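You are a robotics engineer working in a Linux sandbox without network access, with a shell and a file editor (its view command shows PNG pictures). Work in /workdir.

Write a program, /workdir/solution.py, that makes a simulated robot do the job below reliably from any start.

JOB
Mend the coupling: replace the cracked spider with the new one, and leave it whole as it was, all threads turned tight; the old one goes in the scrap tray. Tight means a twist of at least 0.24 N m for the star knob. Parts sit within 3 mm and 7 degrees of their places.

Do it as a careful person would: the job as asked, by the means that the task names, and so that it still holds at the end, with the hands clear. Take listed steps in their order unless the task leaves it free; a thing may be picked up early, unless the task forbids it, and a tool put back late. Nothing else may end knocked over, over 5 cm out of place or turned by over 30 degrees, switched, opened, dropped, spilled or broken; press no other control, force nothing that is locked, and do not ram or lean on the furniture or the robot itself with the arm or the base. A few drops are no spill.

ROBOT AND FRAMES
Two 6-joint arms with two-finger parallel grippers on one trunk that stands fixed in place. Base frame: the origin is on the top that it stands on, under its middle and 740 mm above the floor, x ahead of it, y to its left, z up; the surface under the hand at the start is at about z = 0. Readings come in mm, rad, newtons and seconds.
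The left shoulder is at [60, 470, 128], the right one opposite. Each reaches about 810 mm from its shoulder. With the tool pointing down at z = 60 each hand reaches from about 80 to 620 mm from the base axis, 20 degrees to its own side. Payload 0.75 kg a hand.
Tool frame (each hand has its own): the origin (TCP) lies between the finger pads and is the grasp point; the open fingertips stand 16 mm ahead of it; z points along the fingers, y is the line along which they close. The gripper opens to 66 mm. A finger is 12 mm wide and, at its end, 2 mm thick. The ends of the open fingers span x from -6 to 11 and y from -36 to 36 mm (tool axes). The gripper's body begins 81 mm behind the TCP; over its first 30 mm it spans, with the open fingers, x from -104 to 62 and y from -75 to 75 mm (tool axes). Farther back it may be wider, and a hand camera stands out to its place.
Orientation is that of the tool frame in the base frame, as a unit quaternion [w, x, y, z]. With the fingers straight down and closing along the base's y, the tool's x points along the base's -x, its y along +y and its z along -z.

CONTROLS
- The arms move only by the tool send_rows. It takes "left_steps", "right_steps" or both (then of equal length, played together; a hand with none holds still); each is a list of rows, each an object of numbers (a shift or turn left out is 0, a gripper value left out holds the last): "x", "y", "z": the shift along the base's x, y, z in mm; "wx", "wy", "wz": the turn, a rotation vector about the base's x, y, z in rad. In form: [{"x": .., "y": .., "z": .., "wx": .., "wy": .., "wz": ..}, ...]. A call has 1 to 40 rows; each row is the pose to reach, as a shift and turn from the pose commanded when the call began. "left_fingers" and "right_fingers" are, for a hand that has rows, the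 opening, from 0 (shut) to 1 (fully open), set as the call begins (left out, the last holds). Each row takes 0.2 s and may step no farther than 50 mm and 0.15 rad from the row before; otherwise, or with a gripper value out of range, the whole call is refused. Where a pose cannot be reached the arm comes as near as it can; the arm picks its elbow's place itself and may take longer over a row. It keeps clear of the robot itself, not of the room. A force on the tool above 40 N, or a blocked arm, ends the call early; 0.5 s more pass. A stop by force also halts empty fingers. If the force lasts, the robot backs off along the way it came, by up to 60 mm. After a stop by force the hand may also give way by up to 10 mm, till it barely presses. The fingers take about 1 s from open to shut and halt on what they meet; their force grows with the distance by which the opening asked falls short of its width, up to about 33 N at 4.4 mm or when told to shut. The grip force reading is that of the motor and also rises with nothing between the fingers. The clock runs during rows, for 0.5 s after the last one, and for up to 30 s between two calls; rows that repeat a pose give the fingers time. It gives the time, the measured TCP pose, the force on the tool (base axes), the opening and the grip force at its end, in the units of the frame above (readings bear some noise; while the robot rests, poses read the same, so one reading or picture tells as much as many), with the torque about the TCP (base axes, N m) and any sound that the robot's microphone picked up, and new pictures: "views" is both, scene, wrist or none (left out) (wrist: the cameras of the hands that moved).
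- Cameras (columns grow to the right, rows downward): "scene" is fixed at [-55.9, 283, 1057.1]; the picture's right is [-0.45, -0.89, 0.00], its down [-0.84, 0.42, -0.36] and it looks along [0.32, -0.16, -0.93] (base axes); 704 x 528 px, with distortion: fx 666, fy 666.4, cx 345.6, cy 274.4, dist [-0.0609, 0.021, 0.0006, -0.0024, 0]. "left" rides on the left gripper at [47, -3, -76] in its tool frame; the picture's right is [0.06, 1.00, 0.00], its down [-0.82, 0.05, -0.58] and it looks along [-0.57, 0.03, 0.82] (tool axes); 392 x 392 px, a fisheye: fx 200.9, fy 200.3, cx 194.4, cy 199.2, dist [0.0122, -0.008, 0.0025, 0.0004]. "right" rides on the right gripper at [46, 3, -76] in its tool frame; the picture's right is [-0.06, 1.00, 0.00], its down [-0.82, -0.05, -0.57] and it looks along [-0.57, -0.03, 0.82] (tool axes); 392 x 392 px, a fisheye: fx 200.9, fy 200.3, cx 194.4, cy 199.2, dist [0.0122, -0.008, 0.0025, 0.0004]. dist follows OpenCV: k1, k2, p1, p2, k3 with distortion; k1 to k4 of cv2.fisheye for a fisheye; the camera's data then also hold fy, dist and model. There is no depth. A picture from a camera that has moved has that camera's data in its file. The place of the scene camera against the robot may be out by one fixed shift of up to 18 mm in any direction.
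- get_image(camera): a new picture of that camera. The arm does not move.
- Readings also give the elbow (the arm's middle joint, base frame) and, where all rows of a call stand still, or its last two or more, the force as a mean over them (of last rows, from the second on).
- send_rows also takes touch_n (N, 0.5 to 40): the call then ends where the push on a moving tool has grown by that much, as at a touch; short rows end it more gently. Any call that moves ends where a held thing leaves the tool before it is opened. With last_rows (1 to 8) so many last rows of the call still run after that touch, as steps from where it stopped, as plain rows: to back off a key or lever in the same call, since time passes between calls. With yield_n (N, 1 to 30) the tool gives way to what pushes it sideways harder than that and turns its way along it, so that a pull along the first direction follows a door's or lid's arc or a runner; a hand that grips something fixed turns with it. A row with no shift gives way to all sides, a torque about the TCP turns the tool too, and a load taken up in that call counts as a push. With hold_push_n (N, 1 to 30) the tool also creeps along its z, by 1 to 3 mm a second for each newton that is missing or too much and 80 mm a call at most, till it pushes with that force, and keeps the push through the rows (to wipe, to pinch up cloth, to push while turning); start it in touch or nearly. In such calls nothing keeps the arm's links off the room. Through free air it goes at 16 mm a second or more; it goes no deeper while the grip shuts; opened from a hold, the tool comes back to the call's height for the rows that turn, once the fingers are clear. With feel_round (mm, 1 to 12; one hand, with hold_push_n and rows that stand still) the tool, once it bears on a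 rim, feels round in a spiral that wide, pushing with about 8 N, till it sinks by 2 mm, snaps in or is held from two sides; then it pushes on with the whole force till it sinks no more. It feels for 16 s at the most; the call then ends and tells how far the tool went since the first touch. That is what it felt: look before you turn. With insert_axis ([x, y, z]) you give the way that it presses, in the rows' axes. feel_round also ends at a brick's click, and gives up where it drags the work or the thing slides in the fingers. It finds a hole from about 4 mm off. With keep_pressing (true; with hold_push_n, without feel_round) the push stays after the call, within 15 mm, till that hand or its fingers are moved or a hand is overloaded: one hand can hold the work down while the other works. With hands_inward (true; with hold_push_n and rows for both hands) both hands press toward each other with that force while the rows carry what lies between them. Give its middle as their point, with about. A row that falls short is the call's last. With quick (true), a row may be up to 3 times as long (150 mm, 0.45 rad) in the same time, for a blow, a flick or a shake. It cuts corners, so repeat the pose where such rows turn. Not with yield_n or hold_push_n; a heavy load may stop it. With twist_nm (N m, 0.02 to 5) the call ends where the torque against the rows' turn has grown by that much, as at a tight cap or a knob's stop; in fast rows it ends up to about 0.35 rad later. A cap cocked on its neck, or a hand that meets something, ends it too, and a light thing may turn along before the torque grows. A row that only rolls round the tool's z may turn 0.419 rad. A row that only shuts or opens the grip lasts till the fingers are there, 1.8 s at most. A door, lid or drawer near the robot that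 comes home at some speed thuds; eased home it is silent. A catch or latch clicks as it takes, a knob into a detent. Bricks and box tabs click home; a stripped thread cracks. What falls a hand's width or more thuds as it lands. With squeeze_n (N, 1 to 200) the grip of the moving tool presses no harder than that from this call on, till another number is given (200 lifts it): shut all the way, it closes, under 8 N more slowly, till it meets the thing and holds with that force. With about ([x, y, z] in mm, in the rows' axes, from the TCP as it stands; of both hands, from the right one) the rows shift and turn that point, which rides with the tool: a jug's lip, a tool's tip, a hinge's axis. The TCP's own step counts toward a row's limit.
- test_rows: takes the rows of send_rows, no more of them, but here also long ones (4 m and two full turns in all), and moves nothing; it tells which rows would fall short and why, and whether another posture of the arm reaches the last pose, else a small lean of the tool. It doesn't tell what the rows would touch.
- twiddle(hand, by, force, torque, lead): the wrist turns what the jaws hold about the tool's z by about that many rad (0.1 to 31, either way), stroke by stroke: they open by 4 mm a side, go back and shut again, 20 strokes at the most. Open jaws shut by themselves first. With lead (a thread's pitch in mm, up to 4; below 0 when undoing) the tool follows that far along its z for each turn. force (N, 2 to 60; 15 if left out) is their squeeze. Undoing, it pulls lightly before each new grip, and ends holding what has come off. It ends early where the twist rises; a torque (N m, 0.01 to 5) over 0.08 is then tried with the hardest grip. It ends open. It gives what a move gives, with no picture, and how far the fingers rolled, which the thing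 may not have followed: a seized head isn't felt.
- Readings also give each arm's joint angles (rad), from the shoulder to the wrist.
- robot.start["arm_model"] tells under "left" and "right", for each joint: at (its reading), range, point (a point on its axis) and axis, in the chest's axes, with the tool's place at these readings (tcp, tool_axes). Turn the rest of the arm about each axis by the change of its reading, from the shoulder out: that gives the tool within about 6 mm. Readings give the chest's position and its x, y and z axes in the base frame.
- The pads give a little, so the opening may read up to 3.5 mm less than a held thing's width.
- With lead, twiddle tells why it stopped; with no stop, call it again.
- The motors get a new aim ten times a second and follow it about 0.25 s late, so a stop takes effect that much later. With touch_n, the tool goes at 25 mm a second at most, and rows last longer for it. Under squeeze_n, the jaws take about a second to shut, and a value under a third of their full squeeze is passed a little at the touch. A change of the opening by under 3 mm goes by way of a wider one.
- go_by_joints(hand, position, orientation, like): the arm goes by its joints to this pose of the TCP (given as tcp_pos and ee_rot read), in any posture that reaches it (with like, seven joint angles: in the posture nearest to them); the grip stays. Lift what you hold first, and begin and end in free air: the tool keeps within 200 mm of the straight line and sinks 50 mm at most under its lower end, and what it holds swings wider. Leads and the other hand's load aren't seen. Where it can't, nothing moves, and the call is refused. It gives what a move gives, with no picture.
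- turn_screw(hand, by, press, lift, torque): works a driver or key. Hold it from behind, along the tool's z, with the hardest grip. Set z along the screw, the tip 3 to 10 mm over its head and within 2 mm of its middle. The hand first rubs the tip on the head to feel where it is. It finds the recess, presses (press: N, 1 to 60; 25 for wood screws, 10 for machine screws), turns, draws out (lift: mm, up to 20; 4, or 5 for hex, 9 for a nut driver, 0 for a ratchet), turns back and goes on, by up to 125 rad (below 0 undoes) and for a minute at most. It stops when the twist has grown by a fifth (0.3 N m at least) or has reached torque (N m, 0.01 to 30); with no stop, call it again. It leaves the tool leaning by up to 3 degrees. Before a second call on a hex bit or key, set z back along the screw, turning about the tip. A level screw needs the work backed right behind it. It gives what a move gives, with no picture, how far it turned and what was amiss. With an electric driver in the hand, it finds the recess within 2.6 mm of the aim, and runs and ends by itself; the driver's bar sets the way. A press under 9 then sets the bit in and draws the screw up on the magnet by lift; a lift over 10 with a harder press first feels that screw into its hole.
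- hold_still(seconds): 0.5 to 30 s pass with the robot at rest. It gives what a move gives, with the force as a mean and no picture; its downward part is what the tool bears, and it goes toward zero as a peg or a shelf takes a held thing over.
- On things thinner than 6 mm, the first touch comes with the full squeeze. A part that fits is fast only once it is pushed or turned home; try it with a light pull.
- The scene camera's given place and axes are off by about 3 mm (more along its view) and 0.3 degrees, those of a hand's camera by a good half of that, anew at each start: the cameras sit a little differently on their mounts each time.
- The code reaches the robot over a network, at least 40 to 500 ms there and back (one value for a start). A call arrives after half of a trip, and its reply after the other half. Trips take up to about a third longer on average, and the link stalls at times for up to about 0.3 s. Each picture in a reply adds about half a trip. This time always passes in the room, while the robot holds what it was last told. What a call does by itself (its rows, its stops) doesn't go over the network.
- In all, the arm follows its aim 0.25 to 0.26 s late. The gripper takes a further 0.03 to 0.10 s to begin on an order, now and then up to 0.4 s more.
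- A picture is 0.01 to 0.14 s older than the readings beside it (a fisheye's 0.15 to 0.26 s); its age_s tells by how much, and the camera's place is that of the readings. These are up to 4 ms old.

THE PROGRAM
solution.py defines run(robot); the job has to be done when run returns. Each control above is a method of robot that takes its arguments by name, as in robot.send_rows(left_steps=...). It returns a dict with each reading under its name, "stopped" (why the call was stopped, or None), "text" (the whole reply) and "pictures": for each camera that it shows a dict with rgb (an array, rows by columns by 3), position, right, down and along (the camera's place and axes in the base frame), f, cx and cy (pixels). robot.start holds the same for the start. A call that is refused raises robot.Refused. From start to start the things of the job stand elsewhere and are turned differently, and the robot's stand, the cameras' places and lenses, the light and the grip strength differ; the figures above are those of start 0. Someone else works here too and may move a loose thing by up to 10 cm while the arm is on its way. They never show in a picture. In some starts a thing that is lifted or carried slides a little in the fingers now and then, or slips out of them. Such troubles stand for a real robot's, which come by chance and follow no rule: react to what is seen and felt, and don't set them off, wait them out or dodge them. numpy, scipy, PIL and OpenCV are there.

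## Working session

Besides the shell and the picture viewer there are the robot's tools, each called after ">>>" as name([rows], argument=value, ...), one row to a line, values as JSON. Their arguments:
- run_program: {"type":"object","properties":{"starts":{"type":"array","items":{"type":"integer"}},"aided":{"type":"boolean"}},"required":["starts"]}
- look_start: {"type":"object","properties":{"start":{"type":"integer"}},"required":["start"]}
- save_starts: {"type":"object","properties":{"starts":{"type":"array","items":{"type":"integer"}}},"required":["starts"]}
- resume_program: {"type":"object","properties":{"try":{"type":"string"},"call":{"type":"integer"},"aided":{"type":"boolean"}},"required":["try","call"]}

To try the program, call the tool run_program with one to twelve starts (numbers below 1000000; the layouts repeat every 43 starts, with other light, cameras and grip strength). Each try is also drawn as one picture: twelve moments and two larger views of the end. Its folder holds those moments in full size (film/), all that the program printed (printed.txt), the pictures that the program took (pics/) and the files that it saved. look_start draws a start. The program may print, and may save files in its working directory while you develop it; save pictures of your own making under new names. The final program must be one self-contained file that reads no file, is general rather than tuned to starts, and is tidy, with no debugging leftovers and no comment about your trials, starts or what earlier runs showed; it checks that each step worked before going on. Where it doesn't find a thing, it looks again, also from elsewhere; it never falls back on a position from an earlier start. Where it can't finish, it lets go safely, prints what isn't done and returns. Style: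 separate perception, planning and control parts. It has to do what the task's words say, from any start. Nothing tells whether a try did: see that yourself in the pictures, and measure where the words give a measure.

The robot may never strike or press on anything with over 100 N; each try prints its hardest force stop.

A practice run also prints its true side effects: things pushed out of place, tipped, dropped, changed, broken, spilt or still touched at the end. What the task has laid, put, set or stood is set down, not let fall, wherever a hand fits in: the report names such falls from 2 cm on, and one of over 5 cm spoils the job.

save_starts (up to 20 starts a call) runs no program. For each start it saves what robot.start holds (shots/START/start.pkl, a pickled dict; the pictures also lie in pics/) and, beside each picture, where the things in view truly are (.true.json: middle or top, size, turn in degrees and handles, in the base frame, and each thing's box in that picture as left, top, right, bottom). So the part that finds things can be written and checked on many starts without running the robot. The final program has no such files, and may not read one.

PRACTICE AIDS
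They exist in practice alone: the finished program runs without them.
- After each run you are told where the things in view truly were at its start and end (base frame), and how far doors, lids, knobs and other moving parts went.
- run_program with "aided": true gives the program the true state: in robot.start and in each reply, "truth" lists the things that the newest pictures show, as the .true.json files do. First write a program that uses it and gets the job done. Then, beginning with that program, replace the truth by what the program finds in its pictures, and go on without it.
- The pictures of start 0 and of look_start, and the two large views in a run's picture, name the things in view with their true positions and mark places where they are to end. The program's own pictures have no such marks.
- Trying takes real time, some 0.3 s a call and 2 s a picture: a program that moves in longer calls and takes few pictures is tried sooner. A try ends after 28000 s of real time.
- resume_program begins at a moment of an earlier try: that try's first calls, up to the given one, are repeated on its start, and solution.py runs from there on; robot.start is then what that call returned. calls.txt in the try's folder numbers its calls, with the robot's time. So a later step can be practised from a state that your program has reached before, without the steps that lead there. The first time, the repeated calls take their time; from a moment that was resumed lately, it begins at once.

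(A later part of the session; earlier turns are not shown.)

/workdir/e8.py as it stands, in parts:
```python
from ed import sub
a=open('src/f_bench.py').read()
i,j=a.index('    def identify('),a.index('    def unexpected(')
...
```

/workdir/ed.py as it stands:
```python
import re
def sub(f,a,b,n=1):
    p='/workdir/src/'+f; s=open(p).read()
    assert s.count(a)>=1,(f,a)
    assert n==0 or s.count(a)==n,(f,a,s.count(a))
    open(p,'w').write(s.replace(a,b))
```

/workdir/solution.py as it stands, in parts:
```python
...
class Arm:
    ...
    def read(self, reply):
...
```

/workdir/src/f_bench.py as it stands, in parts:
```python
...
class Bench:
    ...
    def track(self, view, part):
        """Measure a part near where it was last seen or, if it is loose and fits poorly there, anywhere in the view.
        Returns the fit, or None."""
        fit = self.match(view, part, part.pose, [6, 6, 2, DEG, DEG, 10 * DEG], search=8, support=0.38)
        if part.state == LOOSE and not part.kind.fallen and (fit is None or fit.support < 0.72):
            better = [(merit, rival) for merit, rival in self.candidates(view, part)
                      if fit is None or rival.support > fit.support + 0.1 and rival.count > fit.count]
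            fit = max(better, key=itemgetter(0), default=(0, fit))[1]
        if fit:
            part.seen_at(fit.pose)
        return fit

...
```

```bash
cd /workdir && cat src/g_plan.py src/h_arm.py
```

```text
# ======================================================================================
# Planning: reach, clearance, grips, places to set things down and the ways between them.
# ======================================================================================

FULL_OPENING = 66.0
ROLL_LIMIT, BEND_LIMIT = 160 * DEG, 122 * DEG
HOVER = 45.0
CAMERA_AT = (47.0, 0.0, -76.0)
TRUNK_RADIUS = 32.0
LEAN_FADES = ((1.0, 1), (0.75, 3))   # the share of its lean that the tool keeps over either end of a way, and how fast that fades
LEANS = np.array([0, -12, 12, -20, 20, -28, 28, -35, 35, -42, 42]) * DEG


class Failure(Exception):
    """A step could not be done."""


class Kinematics:
    def __init__(self, model, chest):
        moving = [k for k, axis in enumerate(model["axis"]) if norm(np.array(axis)) > 0.5]
        self.moving, self.rest = moving, np.array(model["at"])[moving]
        self.points = apply(chest, np.array(model["point"])[moving])
        self.axes = unit(np.array(model["axis"])[moving]) @ chest[:3, :3].T
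        self.tool = chest @ pose(model["tcp"], Rotation.from_matrix(np.array(model["tool_axes"]).T).as_matrix())
        self.shoulder, elbow, wrist = self.points[[1, 2, 4]]
        self.upper_arm, self.forearm, self.hand_length = norm(np.diff([self.shoulder, elbow, wrist, self.tool[:3, 3]], axis=0))
        self.span = self.upper_arm + self.forearm

    def forward(self, joints):
        """The tool's pose and the Jacobian of its nudge."""
        T, points, axes = np.eye(4), [], []
        for point, axis, rotation in zip(self.points, self.axes, turn(self.axes * (joints - self.rest)[:, None])):
            points.append(apply(T, point))
            axes.append(T[:3, :3] @ axis)
            T = T @ pose(point - rotation @ point, rotation)
        T = T @ self.tool
        return T, np.vstack([np.cross(axes, T[:3, 3] - np.array(points)).T, np.array(axes).T])

    def solve(self, T, joints):
        """The joint angles for a pose, in the posture that `joints` is in."""
        joints, scale = joints.copy(), np.array([1, 1, 1, 200, 200, 200])
        for _ in range(40):
            now, J = self.forward(joints)
            miss, J = difference(T, now) * scale, J * scale[:, None]
            step = np.linalg.solve(J.T @ J + 4 * np.eye(6), J.T @ miss)
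            joints += step * min(1, 0.4 / max(np.abs(step).max(), 1e-9))
            if norm(miss) < 0.02:
                break
        return wrap(joints)

    def azimuth(self, position):
        return np.arctan2(position[..., 1] - self.shoulder[1], position[..., 0] - self.shoulder[0])

    def roll(self, T):
        """The wrist's turn from its middle position, for a tool that points down."""
        return wrap(np.arctan2(-T[..., 0, 1], T[..., 1, 1]) - self.azimuth(T[..., :3, 3]))

    def wrist(self, T, rise=0.0):
        """Where the wrist is, from the shoulder, with the tool at this pose raised by `rise`."""
        return T[..., :3, 3] + UP * rise - self.hand_length * T[..., :3, 2] - self.shoulder

    def wrist_angles(self, T, rise=0.0):
        """How far the wrist is bent too much or too little (below zero: neither), and its turn, for a tool that leans."""
        wrist = self.wrist(T, rise)
        length = norm(wrist)[..., None]
        cosine = (length ** 2 + self.forearm ** 2 - self.upper_arm ** 2) / (2 * length * self.forearm)
        slope = np.arcsin(wrist[..., 2:] / length) - np.arccos(np.clip(cosine, -1, 1))
        outward = unit(wrist * [1, 1, 0])
        x, y, z = np.einsum("...i,...ij->j...", outward * np.cos(slope) + UP * np.sin(slope), T[..., :3, :3])
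        downward = np.sum((outward * np.sin(slope) - UP * np.cos(slope)) * T[..., :3, 2], -1)
        return np.maximum(np.arctan2(np.hypot(x, y), z) - BEND_LIMIT, 0.3 - downward), np.arctan2(-y, -x)

    def spare_reach(self, T, rise=0.0):
        """How much farther the arm could stretch, or fold, at this pose raised by `rise`."""
        wrist = self.wrist(T, rise)
        return np.minimum(self.span - norm(wrist), norm(wrist[..., :2]) - 170)

    def within_reach(self, T):
        wrist = self.wrist(T)
        return shifted(T, -unit(wrist) * max(norm(wrist) - self.span + 1.5, 0))


def hand_points(opening):
    """Points, in the tool frame, on the fingers and on the gripper's body."""
    sections = [(16, -2.5, 7.5, 2), (0, -8, 11, 9), (-15, -13, 15, 16), (-31, -19, 20, 23), (-52, -29, 30, 30)]
    fingers = [(x, sign * (opening / 2 + y), z) for z, back, front, thick in sections
               for x in (back, front) for y in (0, thick) for sign in (-1, 1)]
    body = itertools.product(np.linspace(-104, 62, 10), np.linspace(-75, 75, 9), [-81])
    rim = itertools.product(np.linspace(-104, 62, 4), np.linspace(-75, 75, 4), [-150])
    wrist = itertools.product((-55, 55), (-55, 55), [-235])
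    return np.array([*fingers, *body, *rim, *wrist])


def grip_on(kind, yaw=0.0, lean=0.0, offset=0.0):
    """The tool's pose in the frame of a part that it holds. A lean swings it about the ends of the pads."""
    return pose((offset, 0, 0)) @ inverse(kind.rest) @ tool_pose((0, 0, kind.grip_height - 10 + 5 * abs(lean)), yaw, lean) @ pose((0, 0, -10))


def all_grips(kind):
    return [grip_on(kind, *way) for way in itertools.product(kind.grip_yaws, LEANS, kind.offsets)]


def squared(part):
    """The part's pose with just the tilt of its rest, about its middle."""
    stand, half = part.pose @ inverse(part.kind.rest), UP * part.kind.depth / 2
    return upright(apply(stand, half) - half, yaw_of(stand)) @ part.kind.rest


def rests_for(part, hold, worst):
    """The rests (kind, pose), from upright to `worst`, into which a hand that holds the part so can lay it."""
    body = hand_points(0)[hand_points(0)[:, 2] < -60]
    for kind in part.kinds:
        spins = [kind.rest @ upright((0, 0, 0), spin) for spin in np.arange(0, 2 * np.pi - 0.01, part.standing.symmetry)]
        rest = min(spins, key=lambda T: (T @ hold)[2, 2])
        if tilt_of(rest @ hold) > 126 * DEG and apply(rest @ hold, body)[:, 2].min() > 8:
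            yield kind, rest
        if kind is worst:
            return


def raising_grips(part, kind):
    """The grips with which a part can be brought from this fallen rest into a better one."""
    return [hold for hold in all_grips(kind) if any(better is not kind for better, _ in rests_for(part, hold, kind))]


class Obstacles:
    """The heights of everything on the bench, but for some parts or solids. Pictures do not show the free room
    over a thing's foot: `slope` is how steeply unknown things are taken to rise from there."""

    def __init__(self, bench, but=(), slope=np.inf):
        self.height = bench.ground.height.astype(np.float32)
        known = [body for body in bench.bodies() if getattr(body, "state", SEATED) != HELD]
        for body in known:
            self.height[ndimage.binary_dilation(shadow(body.corners()), iterations=3)] = 0
        self.height[~ndimage.binary_opening(self.height > 0, np.ones((2, 2)))] = 0
        inward = np.maximum(ndimage.distance_transform_edt(self.height > 0), 1) * CELL
        self.height = np.minimum(self.height, 20 + slope * inward)
        for body, solid in ((body, solid) for body in known if body not in but for solid in body.solids if solid not in but):
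            corners = apply(body.pose, solid.corners())
            loops = [apply(body.pose, np.c_[loop, np.full(len(loop), solid.z1)])[:, :2] for loop in (solid.outline, *solid.holes)]
            cells = shadow(corners) if tilt_of(body.pose) > 20 * DEG else cover(loops)
            self.height = np.maximum(self.height, cells * corners[:, 2].max())
        self.height[[0, -1]] = self.height[:, [0, -1]] = CEILING
        beside_trunk = norm(bench.ground.grid) > TRUNK_RADIUS
        self.distance = np.array([cv2.distanceTransform((beside_trunk & (self.height <= max(z - 3, 0))).astype(np.uint8), cv2.DIST_L2, 5)
                                  for z in np.arange(0, CEILING + 2 * LEVEL, LEVEL)]).clip(0, 50) * CELL

    def clearance(self, poses, points):
        """At each pose, the least level distance from any of the points to something as high as it."""
        points = spread_out(poses, points)
        level = np.clip(points[..., 2] // LEVEL, 0, len(self.distance) - 1).astype(int)
        return self.distance[(level, *cell_of(points))].min(-1)

    def rise_needed(self, poses, points, margin):
        """How far each pose must be raised for the points to pass over everything within the margin."""
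        size = 2 * int(margin / CELL) + 1
        height = cv2.dilate(self.height.astype(np.float32), cv2.getStructuringElement(cv2.MORPH_ELLIPSE, (size, size)))
        points = spread_out(poses, points)
        return (height[cell_of(points)] + margin - points[..., 2]).max(-1)


def grip_costs(kinematics, obstacles, tools, opening):
    """How awkward each of these poses is for the open hand; inf where it cannot be taken."""
    clearance, spare = obstacles.clearance(tools, hand_points(opening)), kinematics.spare_reach(tools, HOVER + 15)
    strain, roll = kinematics.wrist_angles(tools, HOVER + 15)
    roll = np.maximum(np.abs(roll), np.abs(kinematics.roll(tools)))
    cost = 6 * np.exp(-clearance / 7) + 4 * np.exp(-spare / 15) + 0.15 * roll ** 2
    return np.where((clearance > 0) & (spare > -6) & (roll < ROLL_LIMIT) & (strain < 0), cost, np.inf)


def plan_grip(bench, kinematics, part, holds):
    """The best of these grips on a part that rests on the bench: its cost, and the tool's pose in the part's frame.
    One that has been tried at this place before is less liked."""
    tools = squared(part) @ np.array(holds)
    costs = np.min([grip_costs(kinematics, Obstacles(bench, [part], slope), tools, open_for(part.kind)) + penalty
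                    for slope, penalty in ((np.inf, 0), (2.0, 6))], 0)
    costs += 2 * np.arccos(np.clip(-tools[:, 2, 2], -1, 1)) + (norm(tools[:, :2, 3] - part.middle[:2]) / 35) ** 2
    costs += [2 * sum(alike(tool, tried, 10, 15 * DEG) for tried in part.reached_at) for tool in tools]
    return costs.min(), holds[costs.argmin()]


def open_for(kind):
    return min(kind.grip_width + 20, FULL_OPENING)


def plan_spot(bench, part, grip, kind, rest, giver, taker, other, wanted):
    """A free place at which the arm `giver`, holding the part by `grip`, can lay it in this rest and `taker` can pick it
    up again by one of the `wanted` grips. Ground that the `other` arm reaches too is kept free for handing things over."""
    obstacles = Obstacles(bench, [part])
    spots = np.array([pose([*xy, 0]) for xy in bench_grid(14.0).reshape(-1, 2) if xy[0] > 20])
    spots = spots[obstacles.clearance(spots, np.zeros((1, 3))) > min(kind.radius, 28) + 8]
    above = spots @ grip_on(part.standing)
    spots = spots[(giver.spare_reach(above, HOVER + 15) > 3) & (taker.spare_reach(above, HOVER + 15) > 3)]
    poses = (spots[:, None] @ np.array([upright((0, 0, 0), yaw) @ rest for yaw in np.arange(12) * 30 * DEG])).reshape(-1, 4, 4)
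    if len(poses) == 0:
        return None
    room = obstacles.clearance(poses, part_points(kind))
    tools = poses @ inverse(grip)
    cost = grip_costs(giver, obstacles, tools, open_for(kind)) + np.where(room > 8, 8 * np.exp(-room / 16), np.inf)
    cost += norm(poses[:, :2, 3] - bench.fixture.pose[:2, 3]) / 200 + carry_costs(bench, part, poses[:, :2, 3])
    if taker is giver:
        cost += 1.5 * np.clip(other.spare_reach(tools, HOVER) / 60 + 1, 0, 1)
    if wanted:
        usable = np.isfinite(cost)
        alike = poses[usable] @ inverse(rest) @ kind.rest
        cost[usable] += np.min([grip_costs(taker, obstacles, alike @ hold, open_for(kind)) for hold in wanted], 0)
    TRACE('spot', part.name, round(tilt_of(rest) / DEG), cost.min(), poses[cost.argmin(), :2, 3], room[cost.argmin()], giver.roll(tools[cost.argmin()]) / DEG)
    return poses[cost.argmin()] if np.isfinite(cost.min()) else None


def carry_costs(bench, part, goals):
    """The cost of carrying the part straight to each goal, for the loose things that it would pass over."""
    ways, cost = goals - part.position[:2], np.zeros(len(goals))
    for thing in (thing for thing in bench.parts if thing.state == LOOSE):
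        offset = thing.position[:2] - part.position[:2]
        nearest = ways * np.clip(ways @ offset / np.maximum(norm(ways), 1) ** 2, 0, 1)[:, None]
        cost += 1.5 * np.exp(-np.maximum(norm(nearest - offset) - thing.kind.radius - part.kind.radius, 0) / 25)
    return cost


def plan_looks(bench, kinematics, point, offsets, blinds=()):
    """Poses from which the hand's camera sees a point from up to three sides, and none of the `blinds` hides it.
    Each has the first of these offsets (back from the point, height) that can be taken."""
    obstacles, hand, looks = Obstacles(bench), hand_points(FULL_OPENING), []
    for side in (-110, 0, 110):
        for (back, z), swing in itertools.product(offsets, (0, -30, 30)):
            yaw = kinematics.azimuth(point) + (side + swing) * DEG
            tool = tool_pose([*(point[:2] - heading(yaw) * back), z], yaw)
            eye = apply(tool, CAMERA_AT)
            if (kinematics.spare_reach(tool, 20.0) > 0 and abs(kinematics.roll(tool)) < ROLL_LIMIT
                    and obstacles.rise_needed(tool, hand, 14.0) < 0 and obstacles.clearance(tool, hand) > 12 and tool[0, 3] > 0
                    and cast(eye, unit(point - eye)[None], blinds)[0][0] > norm(point - eye)):
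                looks.append(tool)
                break
    return looks


def slant_offsets(part):
    """Offsets for close looks at a part, all with the fingers higher than it can stand."""
    lowest, raised = 35 + max(1.2 * part.standing.radius, *(solid.z1 for solid in part.standing.solids)), max(part.middle[2] - 30, 0)
    return [(share * (lowest + rise + 12), raised + lowest + rise) for rise, share in ((0, 0.9), (35, 0.9), (0, 1.5), (70, 0.7), (120, 0.5))]


def plan_drop(bench, part, grip, kinematics):
    """A place in the tray at which this arm can set the part down, or None."""
    obstacles = Obstacles(bench, [part, TRAY_FLOOR])
    poses = levelled(bench.tray.pose, TRAY_FLOOR.z1) @ np.array([upright((x, y, 0), yaw) for x in (-16, -8, 0, 8, 16) for y in (-6, 0, 6)
                                                         for yaw in np.arange(36) * 10 * DEG])
    room = obstacles.clearance(poses, part_points(part.kind))
    cost = grip_costs(kinematics, obstacles, poses @ inverse(grip), FULL_OPENING) + 8 * np.exp(-room / 8)
    cost += norm(poses[:, :2, 3] - bench.tray.position[:2]) / 100
    TRACE('drop', cost.min(), poses[cost.argmin(), :2, 3], room[cost.argmin()])
    return poses[cost.argmin()] if np.isfinite(cost.min()) else None


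def plan_route(kinematics, obstacles, start, goal, points, margin=14.0):
    """Poses from start to goal that keep the points clear of everything, and are no higher than they must be."""
    first, last = start[:3, 3], goal[:3, 3]
    rolls = kinematics.roll(start), kinematics.roll(goal)
    leans = [turn_vector(tool_pose(first, tool_yaw(T))[:3, :3].T @ T[:3, :3]) for T in (start, goal)]
    detours = [np.r_[heading(angle) * length, 0] for length in (60, 130) for angle in np.arange(8) * 45 * DEG]
    swing = abs(rolls[1] - rolls[0]) + abs(wrap(kinematics.azimuth(last) - kinematics.azimuth(first)))
    vias = (first + last) / 2 + np.array([np.zeros(3), *detours * int(norm(last - first) > 60 or swing > 1)])
    best = np.inf, None
    for via, (kept, haste) in itertools.product(vias, LEAN_FADES[:1 + int(norm(np.array(leans)).max() > 0.2)]):
        length = norm(via - first) + norm(last - via)
        shares = np.linspace(0, 1, 2 + int(max(length / 20, swing / 0.12, 5 * haste - 5)))
        places = np.array([np.interp(shares, (0, 0.5, 1), column) for column in zip(first, via, last)]).T
        tilts = turn(np.clip(kept - haste * np.c_[shares, 1 - shares], 0, 1) @ leans)
        poses = np.array([tool_pose(place, kinematics.azimuth(place) + np.interp(share, (0, 1), rolls)) @ pose(rotation=tilt)
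                          for place, share, tilt in zip(places, shares, tilts)])
        needed = ndimage.maximum_filter1d(places[:, 2] + np.maximum(obstacles.rise_needed(poses, points, margin), 0), 2)
        needed = np.minimum(np.maximum.accumulate(needed), np.maximum.accumulate(needed[::-1])[::-1])
        wrists = kinematics.wrist(poses)
        highest = places[:, 2] - wrists[:, 2] + np.sqrt(np.maximum((kinematics.span - 3) ** 2 - norm(wrists[:, :2]) ** 2, 0))
        poses[:, 2, 3] = np.minimum(needed, np.maximum(highest, places[:, 2]))
        short = np.maximum(needed - poses[:, 2, 3], 0).mean() + np.maximum(-kinematics.spare_reach(poses), 0).max()
        short += 100 * max(kinematics.wrist_angles(poses)[0].max(), 0) + np.maximum(4 - obstacles.clearance(poses, points), 0).max()
        cost = length + 1.5 * poses[:, 2, 3].max() + 200 * short + 10 * haste
        if cost < best[0]:
            best = cost, poses, short
    TRACE('route', first, last, len(best[1]), best[1][:, 2, 3].max(), best[2])
    return [*best[1], goal]


# ======================================================================================
# Control, part 1: the motions of one arm.
# ======================================================================================

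ROW_SHIFT, ROW_TURN, ROW_ROLL = 30.0, 0.14, 0.41
FRICTION = np.array([4.0, 12.5, 9.0, 8.0, 4.0, 4.5]) / 1000   # how far each joint trails its command
DROOP = 2.4e-5                                                # of a joint under gravity, for each mm of its lever


class Mishap(Failure):
    """A step went wrong in a way that another try may put right."""


@dataclass
class Shot:
    picture: dict
    reading: np.ndarray
    joints: np.ndarray
    width: float


def line(start, end, shift=ROW_SHIFT, angle=ROW_TURN):
    step = difference(end, start)
    count = max(1, int(np.ceil(max(norm(step[:3]) / shift, norm(step[3:]) / angle) - 1e-6)))
    return [nudged(start, step * (k + 1) / count) for k in range(count)]


class Arm:
    """Goals and `aim` are true poses of the tool; `command` and `reading` are in the robot's own, slightly wrong, terms."""

    def __init__(self, robot, side):
        start = robot.start
        self.robot, self.side = robot, side
        self.kinematics = Kinematics(start["arm_model"][side], pose(start["chest position"], np.array(start["chest axes"]).T))
        self.calibration = Calibration(self.kinematics)
        self.read(start)
        self.command = self.aim = tool_pose(self.reading[:3, 3], tool_yaw(self.reading))
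        self.trim, self.trimmings, self.lag, self.unsure = np.zeros(6), 0, np.zeros(6), False
        self.mount = self.stated_mount = inverse(self.reading) @ View(start["pictures"][side]).pose
        self.part, self.grip, self.resting = None, None, False

    def call(self, control, **arguments):
        try:
            self.read(control(**arguments))
        except self.robot.Refused as refusal:
            raise Mishap(f"a move of the {self.side} arm was refused: {refusal}") from refusal

    def read(self, reply):
        w, x, y, z = reply[self.side + "_ee_rot"]
        self.reading = pose(reply[self.side + "_tcp_pos"], Rotation.from_quat([x, y, z, w]).as_matrix())
        self.joints = np.array(reply[self.side + "_joint angles"])[self.kinematics.moving]
        self.width = reply[self.side + "_width"]
        self.force = np.array(reply[self.side + "_wrist_force"])
        self.twist = reply[self.side + "_torque"][2]
        self.reply = reply

    @property
    def tool(self):
        return nudged(self.reading, self.calibration.predict(self.joints)[0])

    def shot(self):
        self.play([self.command], views="wrist")
        picture = self.reply["pictures"][self.side]
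        self.reading = pose(self.reading[:3, 3], View(picture).pose[:3, :3] @ self.stated_mount[:3, :3].T)
        return Shot(picture, self.reading, self.joints, self.width)

    def play(self, poses, opening=None, may_stop=False, **options):
        """Send commanded poses as rows. Returns why the call was stopped, where that is allowed."""
        if opening is not None:
            options[self.side + "_fingers"] = float(np.clip(opening / FULL_OPENING, 0, 1))
        self.resting = False
        for first in range(0, len(poses), 40):
            chunk = [self.kinematics.within_reach(T) for T in poses[first:first + 40]]
            rows = [dict(zip(("x", "y", "z", "wx", "wy", "wz"), map(float, difference(T, self.command)))) for T in chunk]
            self.call(self.robot.send_rows, **{self.side + "_steps": rows}, **options)
            self.command = chunk[-1]
            stopped = self.reply["stopped"] or next((key for key in self.reply if "out of reach" in key), None)
            if stopped:
                self.lose_command()
                if not may_stop:
                    raise Mishap(f"the {self.side} arm was stopped: {stopped}")
                return stopped
        return None

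    def lose_command(self):
        """The robot has changed its command by itself, to about the one that holds the tool where it is."""
        self.command, self.aim, self.unsure = self.command_for(self.joints), self.tool, True

    def resync(self):
        """Make sure of the commanded pose by giving it outright. Only in free air."""
        x, y, z, w = map(float, Rotation.from_matrix(self.command[:3, :3]).as_quat())
        self.call(self.robot.go_by_joints, hand=self.side, position=self.command[:3, 3].tolist(), orientation=[w, x, y, z],
                  like=list(self.reply[self.side + "_joint angles"]))
        self.unsure = False

    def joints_for(self, goal):
        """The joint readings at which the tool is truly at goal."""
        joints = self.kinematics.solve(goal, self.joints)
        return self.kinematics.solve(nudged(goal, -self.calibration.predict(joints)[0]), joints)

    def command_for(self, joints):
        return self.kinematics.forward(joints + self.trim + DROOP * self.kinematics.forward(joints)[1][2])[0]

    def follow(self, path, opening=None):
        """Go along true poses through free air."""
        if norm(difference(path[-1], self.aim)[:2]) > 60:
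            self.trim, self.trimmings = np.zeros(6), 0
        first = difference(self.command, self.tool)
        last = difference(self.command_for(self.joints_for(path[-1])), path[-1])
        rows = [self.command]
        for share, T in zip(np.linspace(0, 1, len(path) + 1)[1:], path):
            rows += line(rows[-1], nudged(T, first * (1 - share) + last * share))
        self.aim, self.lag = path[-1], np.zeros(6)
        self.play(rows[1:], opening)

    def settle(self, goal, tolerance=0.5, tries=4, rise=7.0):
        """Come down on goal from a little above. Each joint arrives from the side from which a further
        descent will drive it, so its friction always lags alike and can be aimed off."""
        joints = self.joints_for(goal)
        J = self.kinematics.forward(joints)[1]
        sinking = np.linalg.solve(J, [0, 0, -1, 0, 0, 0])
        sense = np.where(np.abs(sinking) > 2e-4, np.sign(sinking), 1.0)
        sense[3] = -sense[0] * np.sign(J[:3, 0] @ J[:3, 3])
        run_up = sense * np.maximum(np.abs(sinking) * rise, 2.4 * FRICTION)
        self.aim, self.lag, self.trimmings = goal, sense * FRICTION, min(self.trimmings, 1)
        for _ in range(tries):
            rows = [self.command_for(joints + self.lag - run_up * share) for share in (1, 1, 0.55, 0.25, 0.08, 0, 0)]
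            self.play(line(self.command, rows[0], 12.0) + rows[1:])
            miss = difference(goal, self.tool)
            TRACE('settle', miss[:3], miss[3:] / DEG, self.trim * 1000, self.force)
            if miss[2] < -5 and self.force[2] > 15:
                raise Mishap(f"the {self.side} hand has come down on something")
            self.trimmings += 1
            self.trim = np.clip(self.trim + np.linalg.solve(J, miss) * max(0.9 / self.trimmings, 0.3), -0.035, 0.035)
            if norm(miss[:2]) < tolerance and abs(miss[2]) < 1.5 + tolerance and norm(miss[3:]) < (0.4 + 0.5 * tolerance) * DEG:
                return True
        return False

    def glide(self, shift, step=3.0, **options):
        """Shift the aim along a straight line, leading each joint by its friction."""
        goal = shifted(self.aim, shift)
        way = [self.joints_for(T) for T in (self.aim, *line(self.aim, goal, step))]
        moves = way[-1] - way[0]
        self.lag = np.where(np.abs(moves) > 2e-4 * norm(np.array(shift)), np.sign(moves) * FRICTION, self.lag)
        rows = [self.command_for(joints + self.lag) for joints in way]
        self.aim = goal
        return self.play(line(self.command, rows[0]) + rows[1:], **options)

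    def burden(self):
        """How hard the tool bears on something below it: the mm by which it is held back, or a like share of the force."""
        return np.array([self.tool[2, 3] - self.aim[2, 3], self.force[2] / 3])

    def sink(self, lowest, free, push=4.0, step=3.0):
        """Go straight down, at most till the aim is at `lowest`. Returns whether the burden grew by `push` over `free`."""
        while np.max(self.burden() - free) < push:
            if self.aim[2, 3] < lowest + 0.1:
                return False
            self.glide(-UP * min(step, self.aim[2, 3] - lowest), step / 2 + 0.1)
            TRACE('  sink', self.tool[:3, 3], difference(self.tool, self.aim)[:3], self.force)
        return True

    def feel_round(self, width):
        """Search for the hole round the place at which the held part bears, and push the part into it."""
        self.play([self.command] * 3, may_stop=True, hold_push_n=6, feel_round=width)
        self.lose_command()

    def ease(self, shift=(0, 0, 0)):
        """Stop driving the joints: command the pose that the tool is in, or one just beside it."""
        self.aim, self.lag = shifted(self.tool, shift), np.zeros(6)
        self.play(line(self.command, self.command_for(self.joints_for(self.aim))))

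    def rise(self, height, step=6.0):
        """Go straight up from where the tool is, as far as the arm reaches."""
        self.aim = self.tool
        within = [h for h in np.linspace(1, height, 12) if self.kinematics.spare_reach(self.aim, h) > 2]
        self.glide(UP * max(within, default=1.0), step)

    def set_fingers(self, opening):
        self.play([self.command] * 2, opening)

    def roll(self, angle, step=ROW_ROLL, opening=None, wait=0, **options):
        """Turn the wrist alone, anticlockwise seen from above, after `wait` rows for the fingers."""
        count = max(1, int(np.ceil(abs(angle) / step)))
        shares = [0] * wait + [(k + 1) / count for k in range(count)]
        self.aim = self.aim @ upright((0, 0, 0), -angle)
        return self.play([self.command @ upright((0, 0, 0), -angle * share) for share in shares], opening, **options)
```

```bash
cd /workdir && python3 - <<'E'
from ed import sub
sub('f_bench.py',"search=8, support=0.38)","search=8, support=0.27 if part.kind.fallen else 0.38)")
E
cat ev.sh; cat tq.sh; cat devhook.py; cat build.py; ./tq.sh 022_start30 380 392 'sink|settle|register' 200
```

```text
#!/bin/bash
# ev.sh run start... : one line of events per start
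r=$1; shift
for s in "$@"; do echo "== $s: $(grep -E "EVENT DROP|MISHAP|lies|FAILED|CPU|thud" runs/${r}_start$s/trace.txt | sed -E 's/EVENT DROP/DROP/; /injected/d; s/upper //; s/star //; s/MISHAP the/!/; s/\.[0-9]+//g; s/lies ([a-z ]+) \[.*rest/\1@/; s/EVENT send_rows.*thud.*/thud/; s/ +/ /g; s/\[([0-9]+)\] /\1:/' | tr '\n' ';' | cut -c1-${W:-700})"; done
#!/bin/bash
# compact trace: only the last TRUTH line before each other line
./tr.sh $1 $2 $3 "${4:-settle|route|register|sink|at grip|lifted|clasp}" ${5:-130} | awk '!/TRUTH/ {if (t) print t; t=""; print} /TRUTH/ {t=$0}'

import pickle,time,traceback
np.set_printoptions(precision=2,suppress=True,linewidth=200)
OUT=open('trace.txt','w',buffering=1)
def TRACE(*a): print(f'[{len(LOG)}]',*[round(float(x),2) if isinstance(x,(float,np.floating)) else x for x in a],file=OUT)
LOG=[]; SEEN=set()
def slim(r):
    r=dict(r); r['pictures']={c:dict(p,rgb=cv2.imencode('.png',p['rgb'])[1]) for c,p in (r.get('pictures') or {}).items()}; r['text']=r['text'][:900]; return r
class Spy:
    def __init__(s,robot): s.r=robot; s.start=robot.start; s.Refused=robot.Refused; s.f=open('log.pkl','wb'); pickle.dump(robot.start,s.f); s.truth(robot.start)
    def truth(s,r):
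        for t in r.get('truth') or []:
            if 'centre' in t and any(w in t['name'] for w in('spider','hub','bridge','knob','tray','leaflet')):
                k=(t['name'],tuple(t['centre']),t['yaw'],t['tilt'])
                if k not in SEEN: SEEN.add(k); TRACE('   TRUTH',*k,t['foot_top_z'])
    def __getattr__(s,n):
        def call(**k):
            r=getattr(s.r,n)(**k); LOG.append(n); pickle.dump((n,k,slim(r)),s.f); s.f.flush()
            extra=[l for l in r['text'].split('\n') if not l.startswith(('left_','right_','chest','left j','right j','clock','stops so far','truth'))]
            if r.get('stopped') or any(w in r['text'] for w in('sound','heard','thud','crack:','click')):
                TRACE('EVENT',n,r.get('clock'),r.get('left_tcp_pos'),r.get('right_tcp_pos'),' | '.join(extra)[:260])
            s.truth(r)
            return r
        return call
_look=Worker.look; LOOKS=open('looks.pkl','wb')
def look(self,arm,*a,**k):
    v=_look(self,arm,*a,**k); b=self.bench
    pickle.dump(dict(call=len(LOG),side=arm.side,view=v.pose,tool=arm.tool,width=arm.width,joints=arm.joints,reading=arm.reading,held=arm.part.name if arm.part else None,grip=arm.grip,fixture=b.fixture.pose,parts={p.name:(p.state,p.pose) for p in b.parts},ground=b.ground.height.astype(np.uint16) if len(LOG)%10==0 else None),LOOKS); LOOKS.flush()
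    return v
Worker.look=look
_run=run
def run(robot):
    try: _run(Spy(robot))
    except Exception:
        TRACE('FAILED',traceback.format_exc()); print(traceback.format_exc()[-150:])
    TRACE('CPU',time.process_time())
import glob,sys
parts=[open(f).read() for f in sorted(glob.glob('/workdir/src/*.py'))]
if len(sys.argv)>1: parts+= [open('/workdir/devhook.py').read()]+[open(a).read() for a in sys.argv[1:] if a!='-']
open('/workdir/solution.py','w').write(''.join(parts))
[381]    TRUTH upper hub (245.0, 48.0, 115.0) 148.0 3 [77.0, 153.0]
[381] offered upper hub 1.75 0.0 0.12
[383]    TRUTH upper hub (245.0, 50.0, 114.0) 149.0 0 [77.0, 151.0]
[385] match upper hub 63 0.83 [246.76  50.43  77.29] -90.25 0.2
[385] seated upper hub [ 0.11 -0.56  0.29]
[385] STEP fit the bridge 788.1 608.9
[385] fetch bridge [inf, 8.56, 8.24]
[385] hold right -61.55 35.0 [-63.74   0.    20.25]
[385] route [246.75  47.26 163.8 ] [230. 440. 290.] 22 290.0 0.0
[386] route [ 230.92 -439.6   289.69] [ 86.94 -18.95  61.63] 33 314.13 0.0
[388] match bridge 185 0.93 [56.43 37.77  1.16] 118.17 0.42
[389] MISHAP the right arm was stopped: right hand out of reach, approached as far as the arm can
[392] fetch bridge [inf, 8.56, 9.89]
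[392] hold left 118.17 28.0 [62.69  0.   20.27]
[392] route [ 87.77 -13.57  93.41] [ 230. -440.  290.] 33 314.0 0.0
```

```bash
cd /workdir && python3 build.py - && python3 -c "import ast;ast.parse(open('solution.py').read())" && cp solution.py bak/sol023.py
```

```text
(no output)
```

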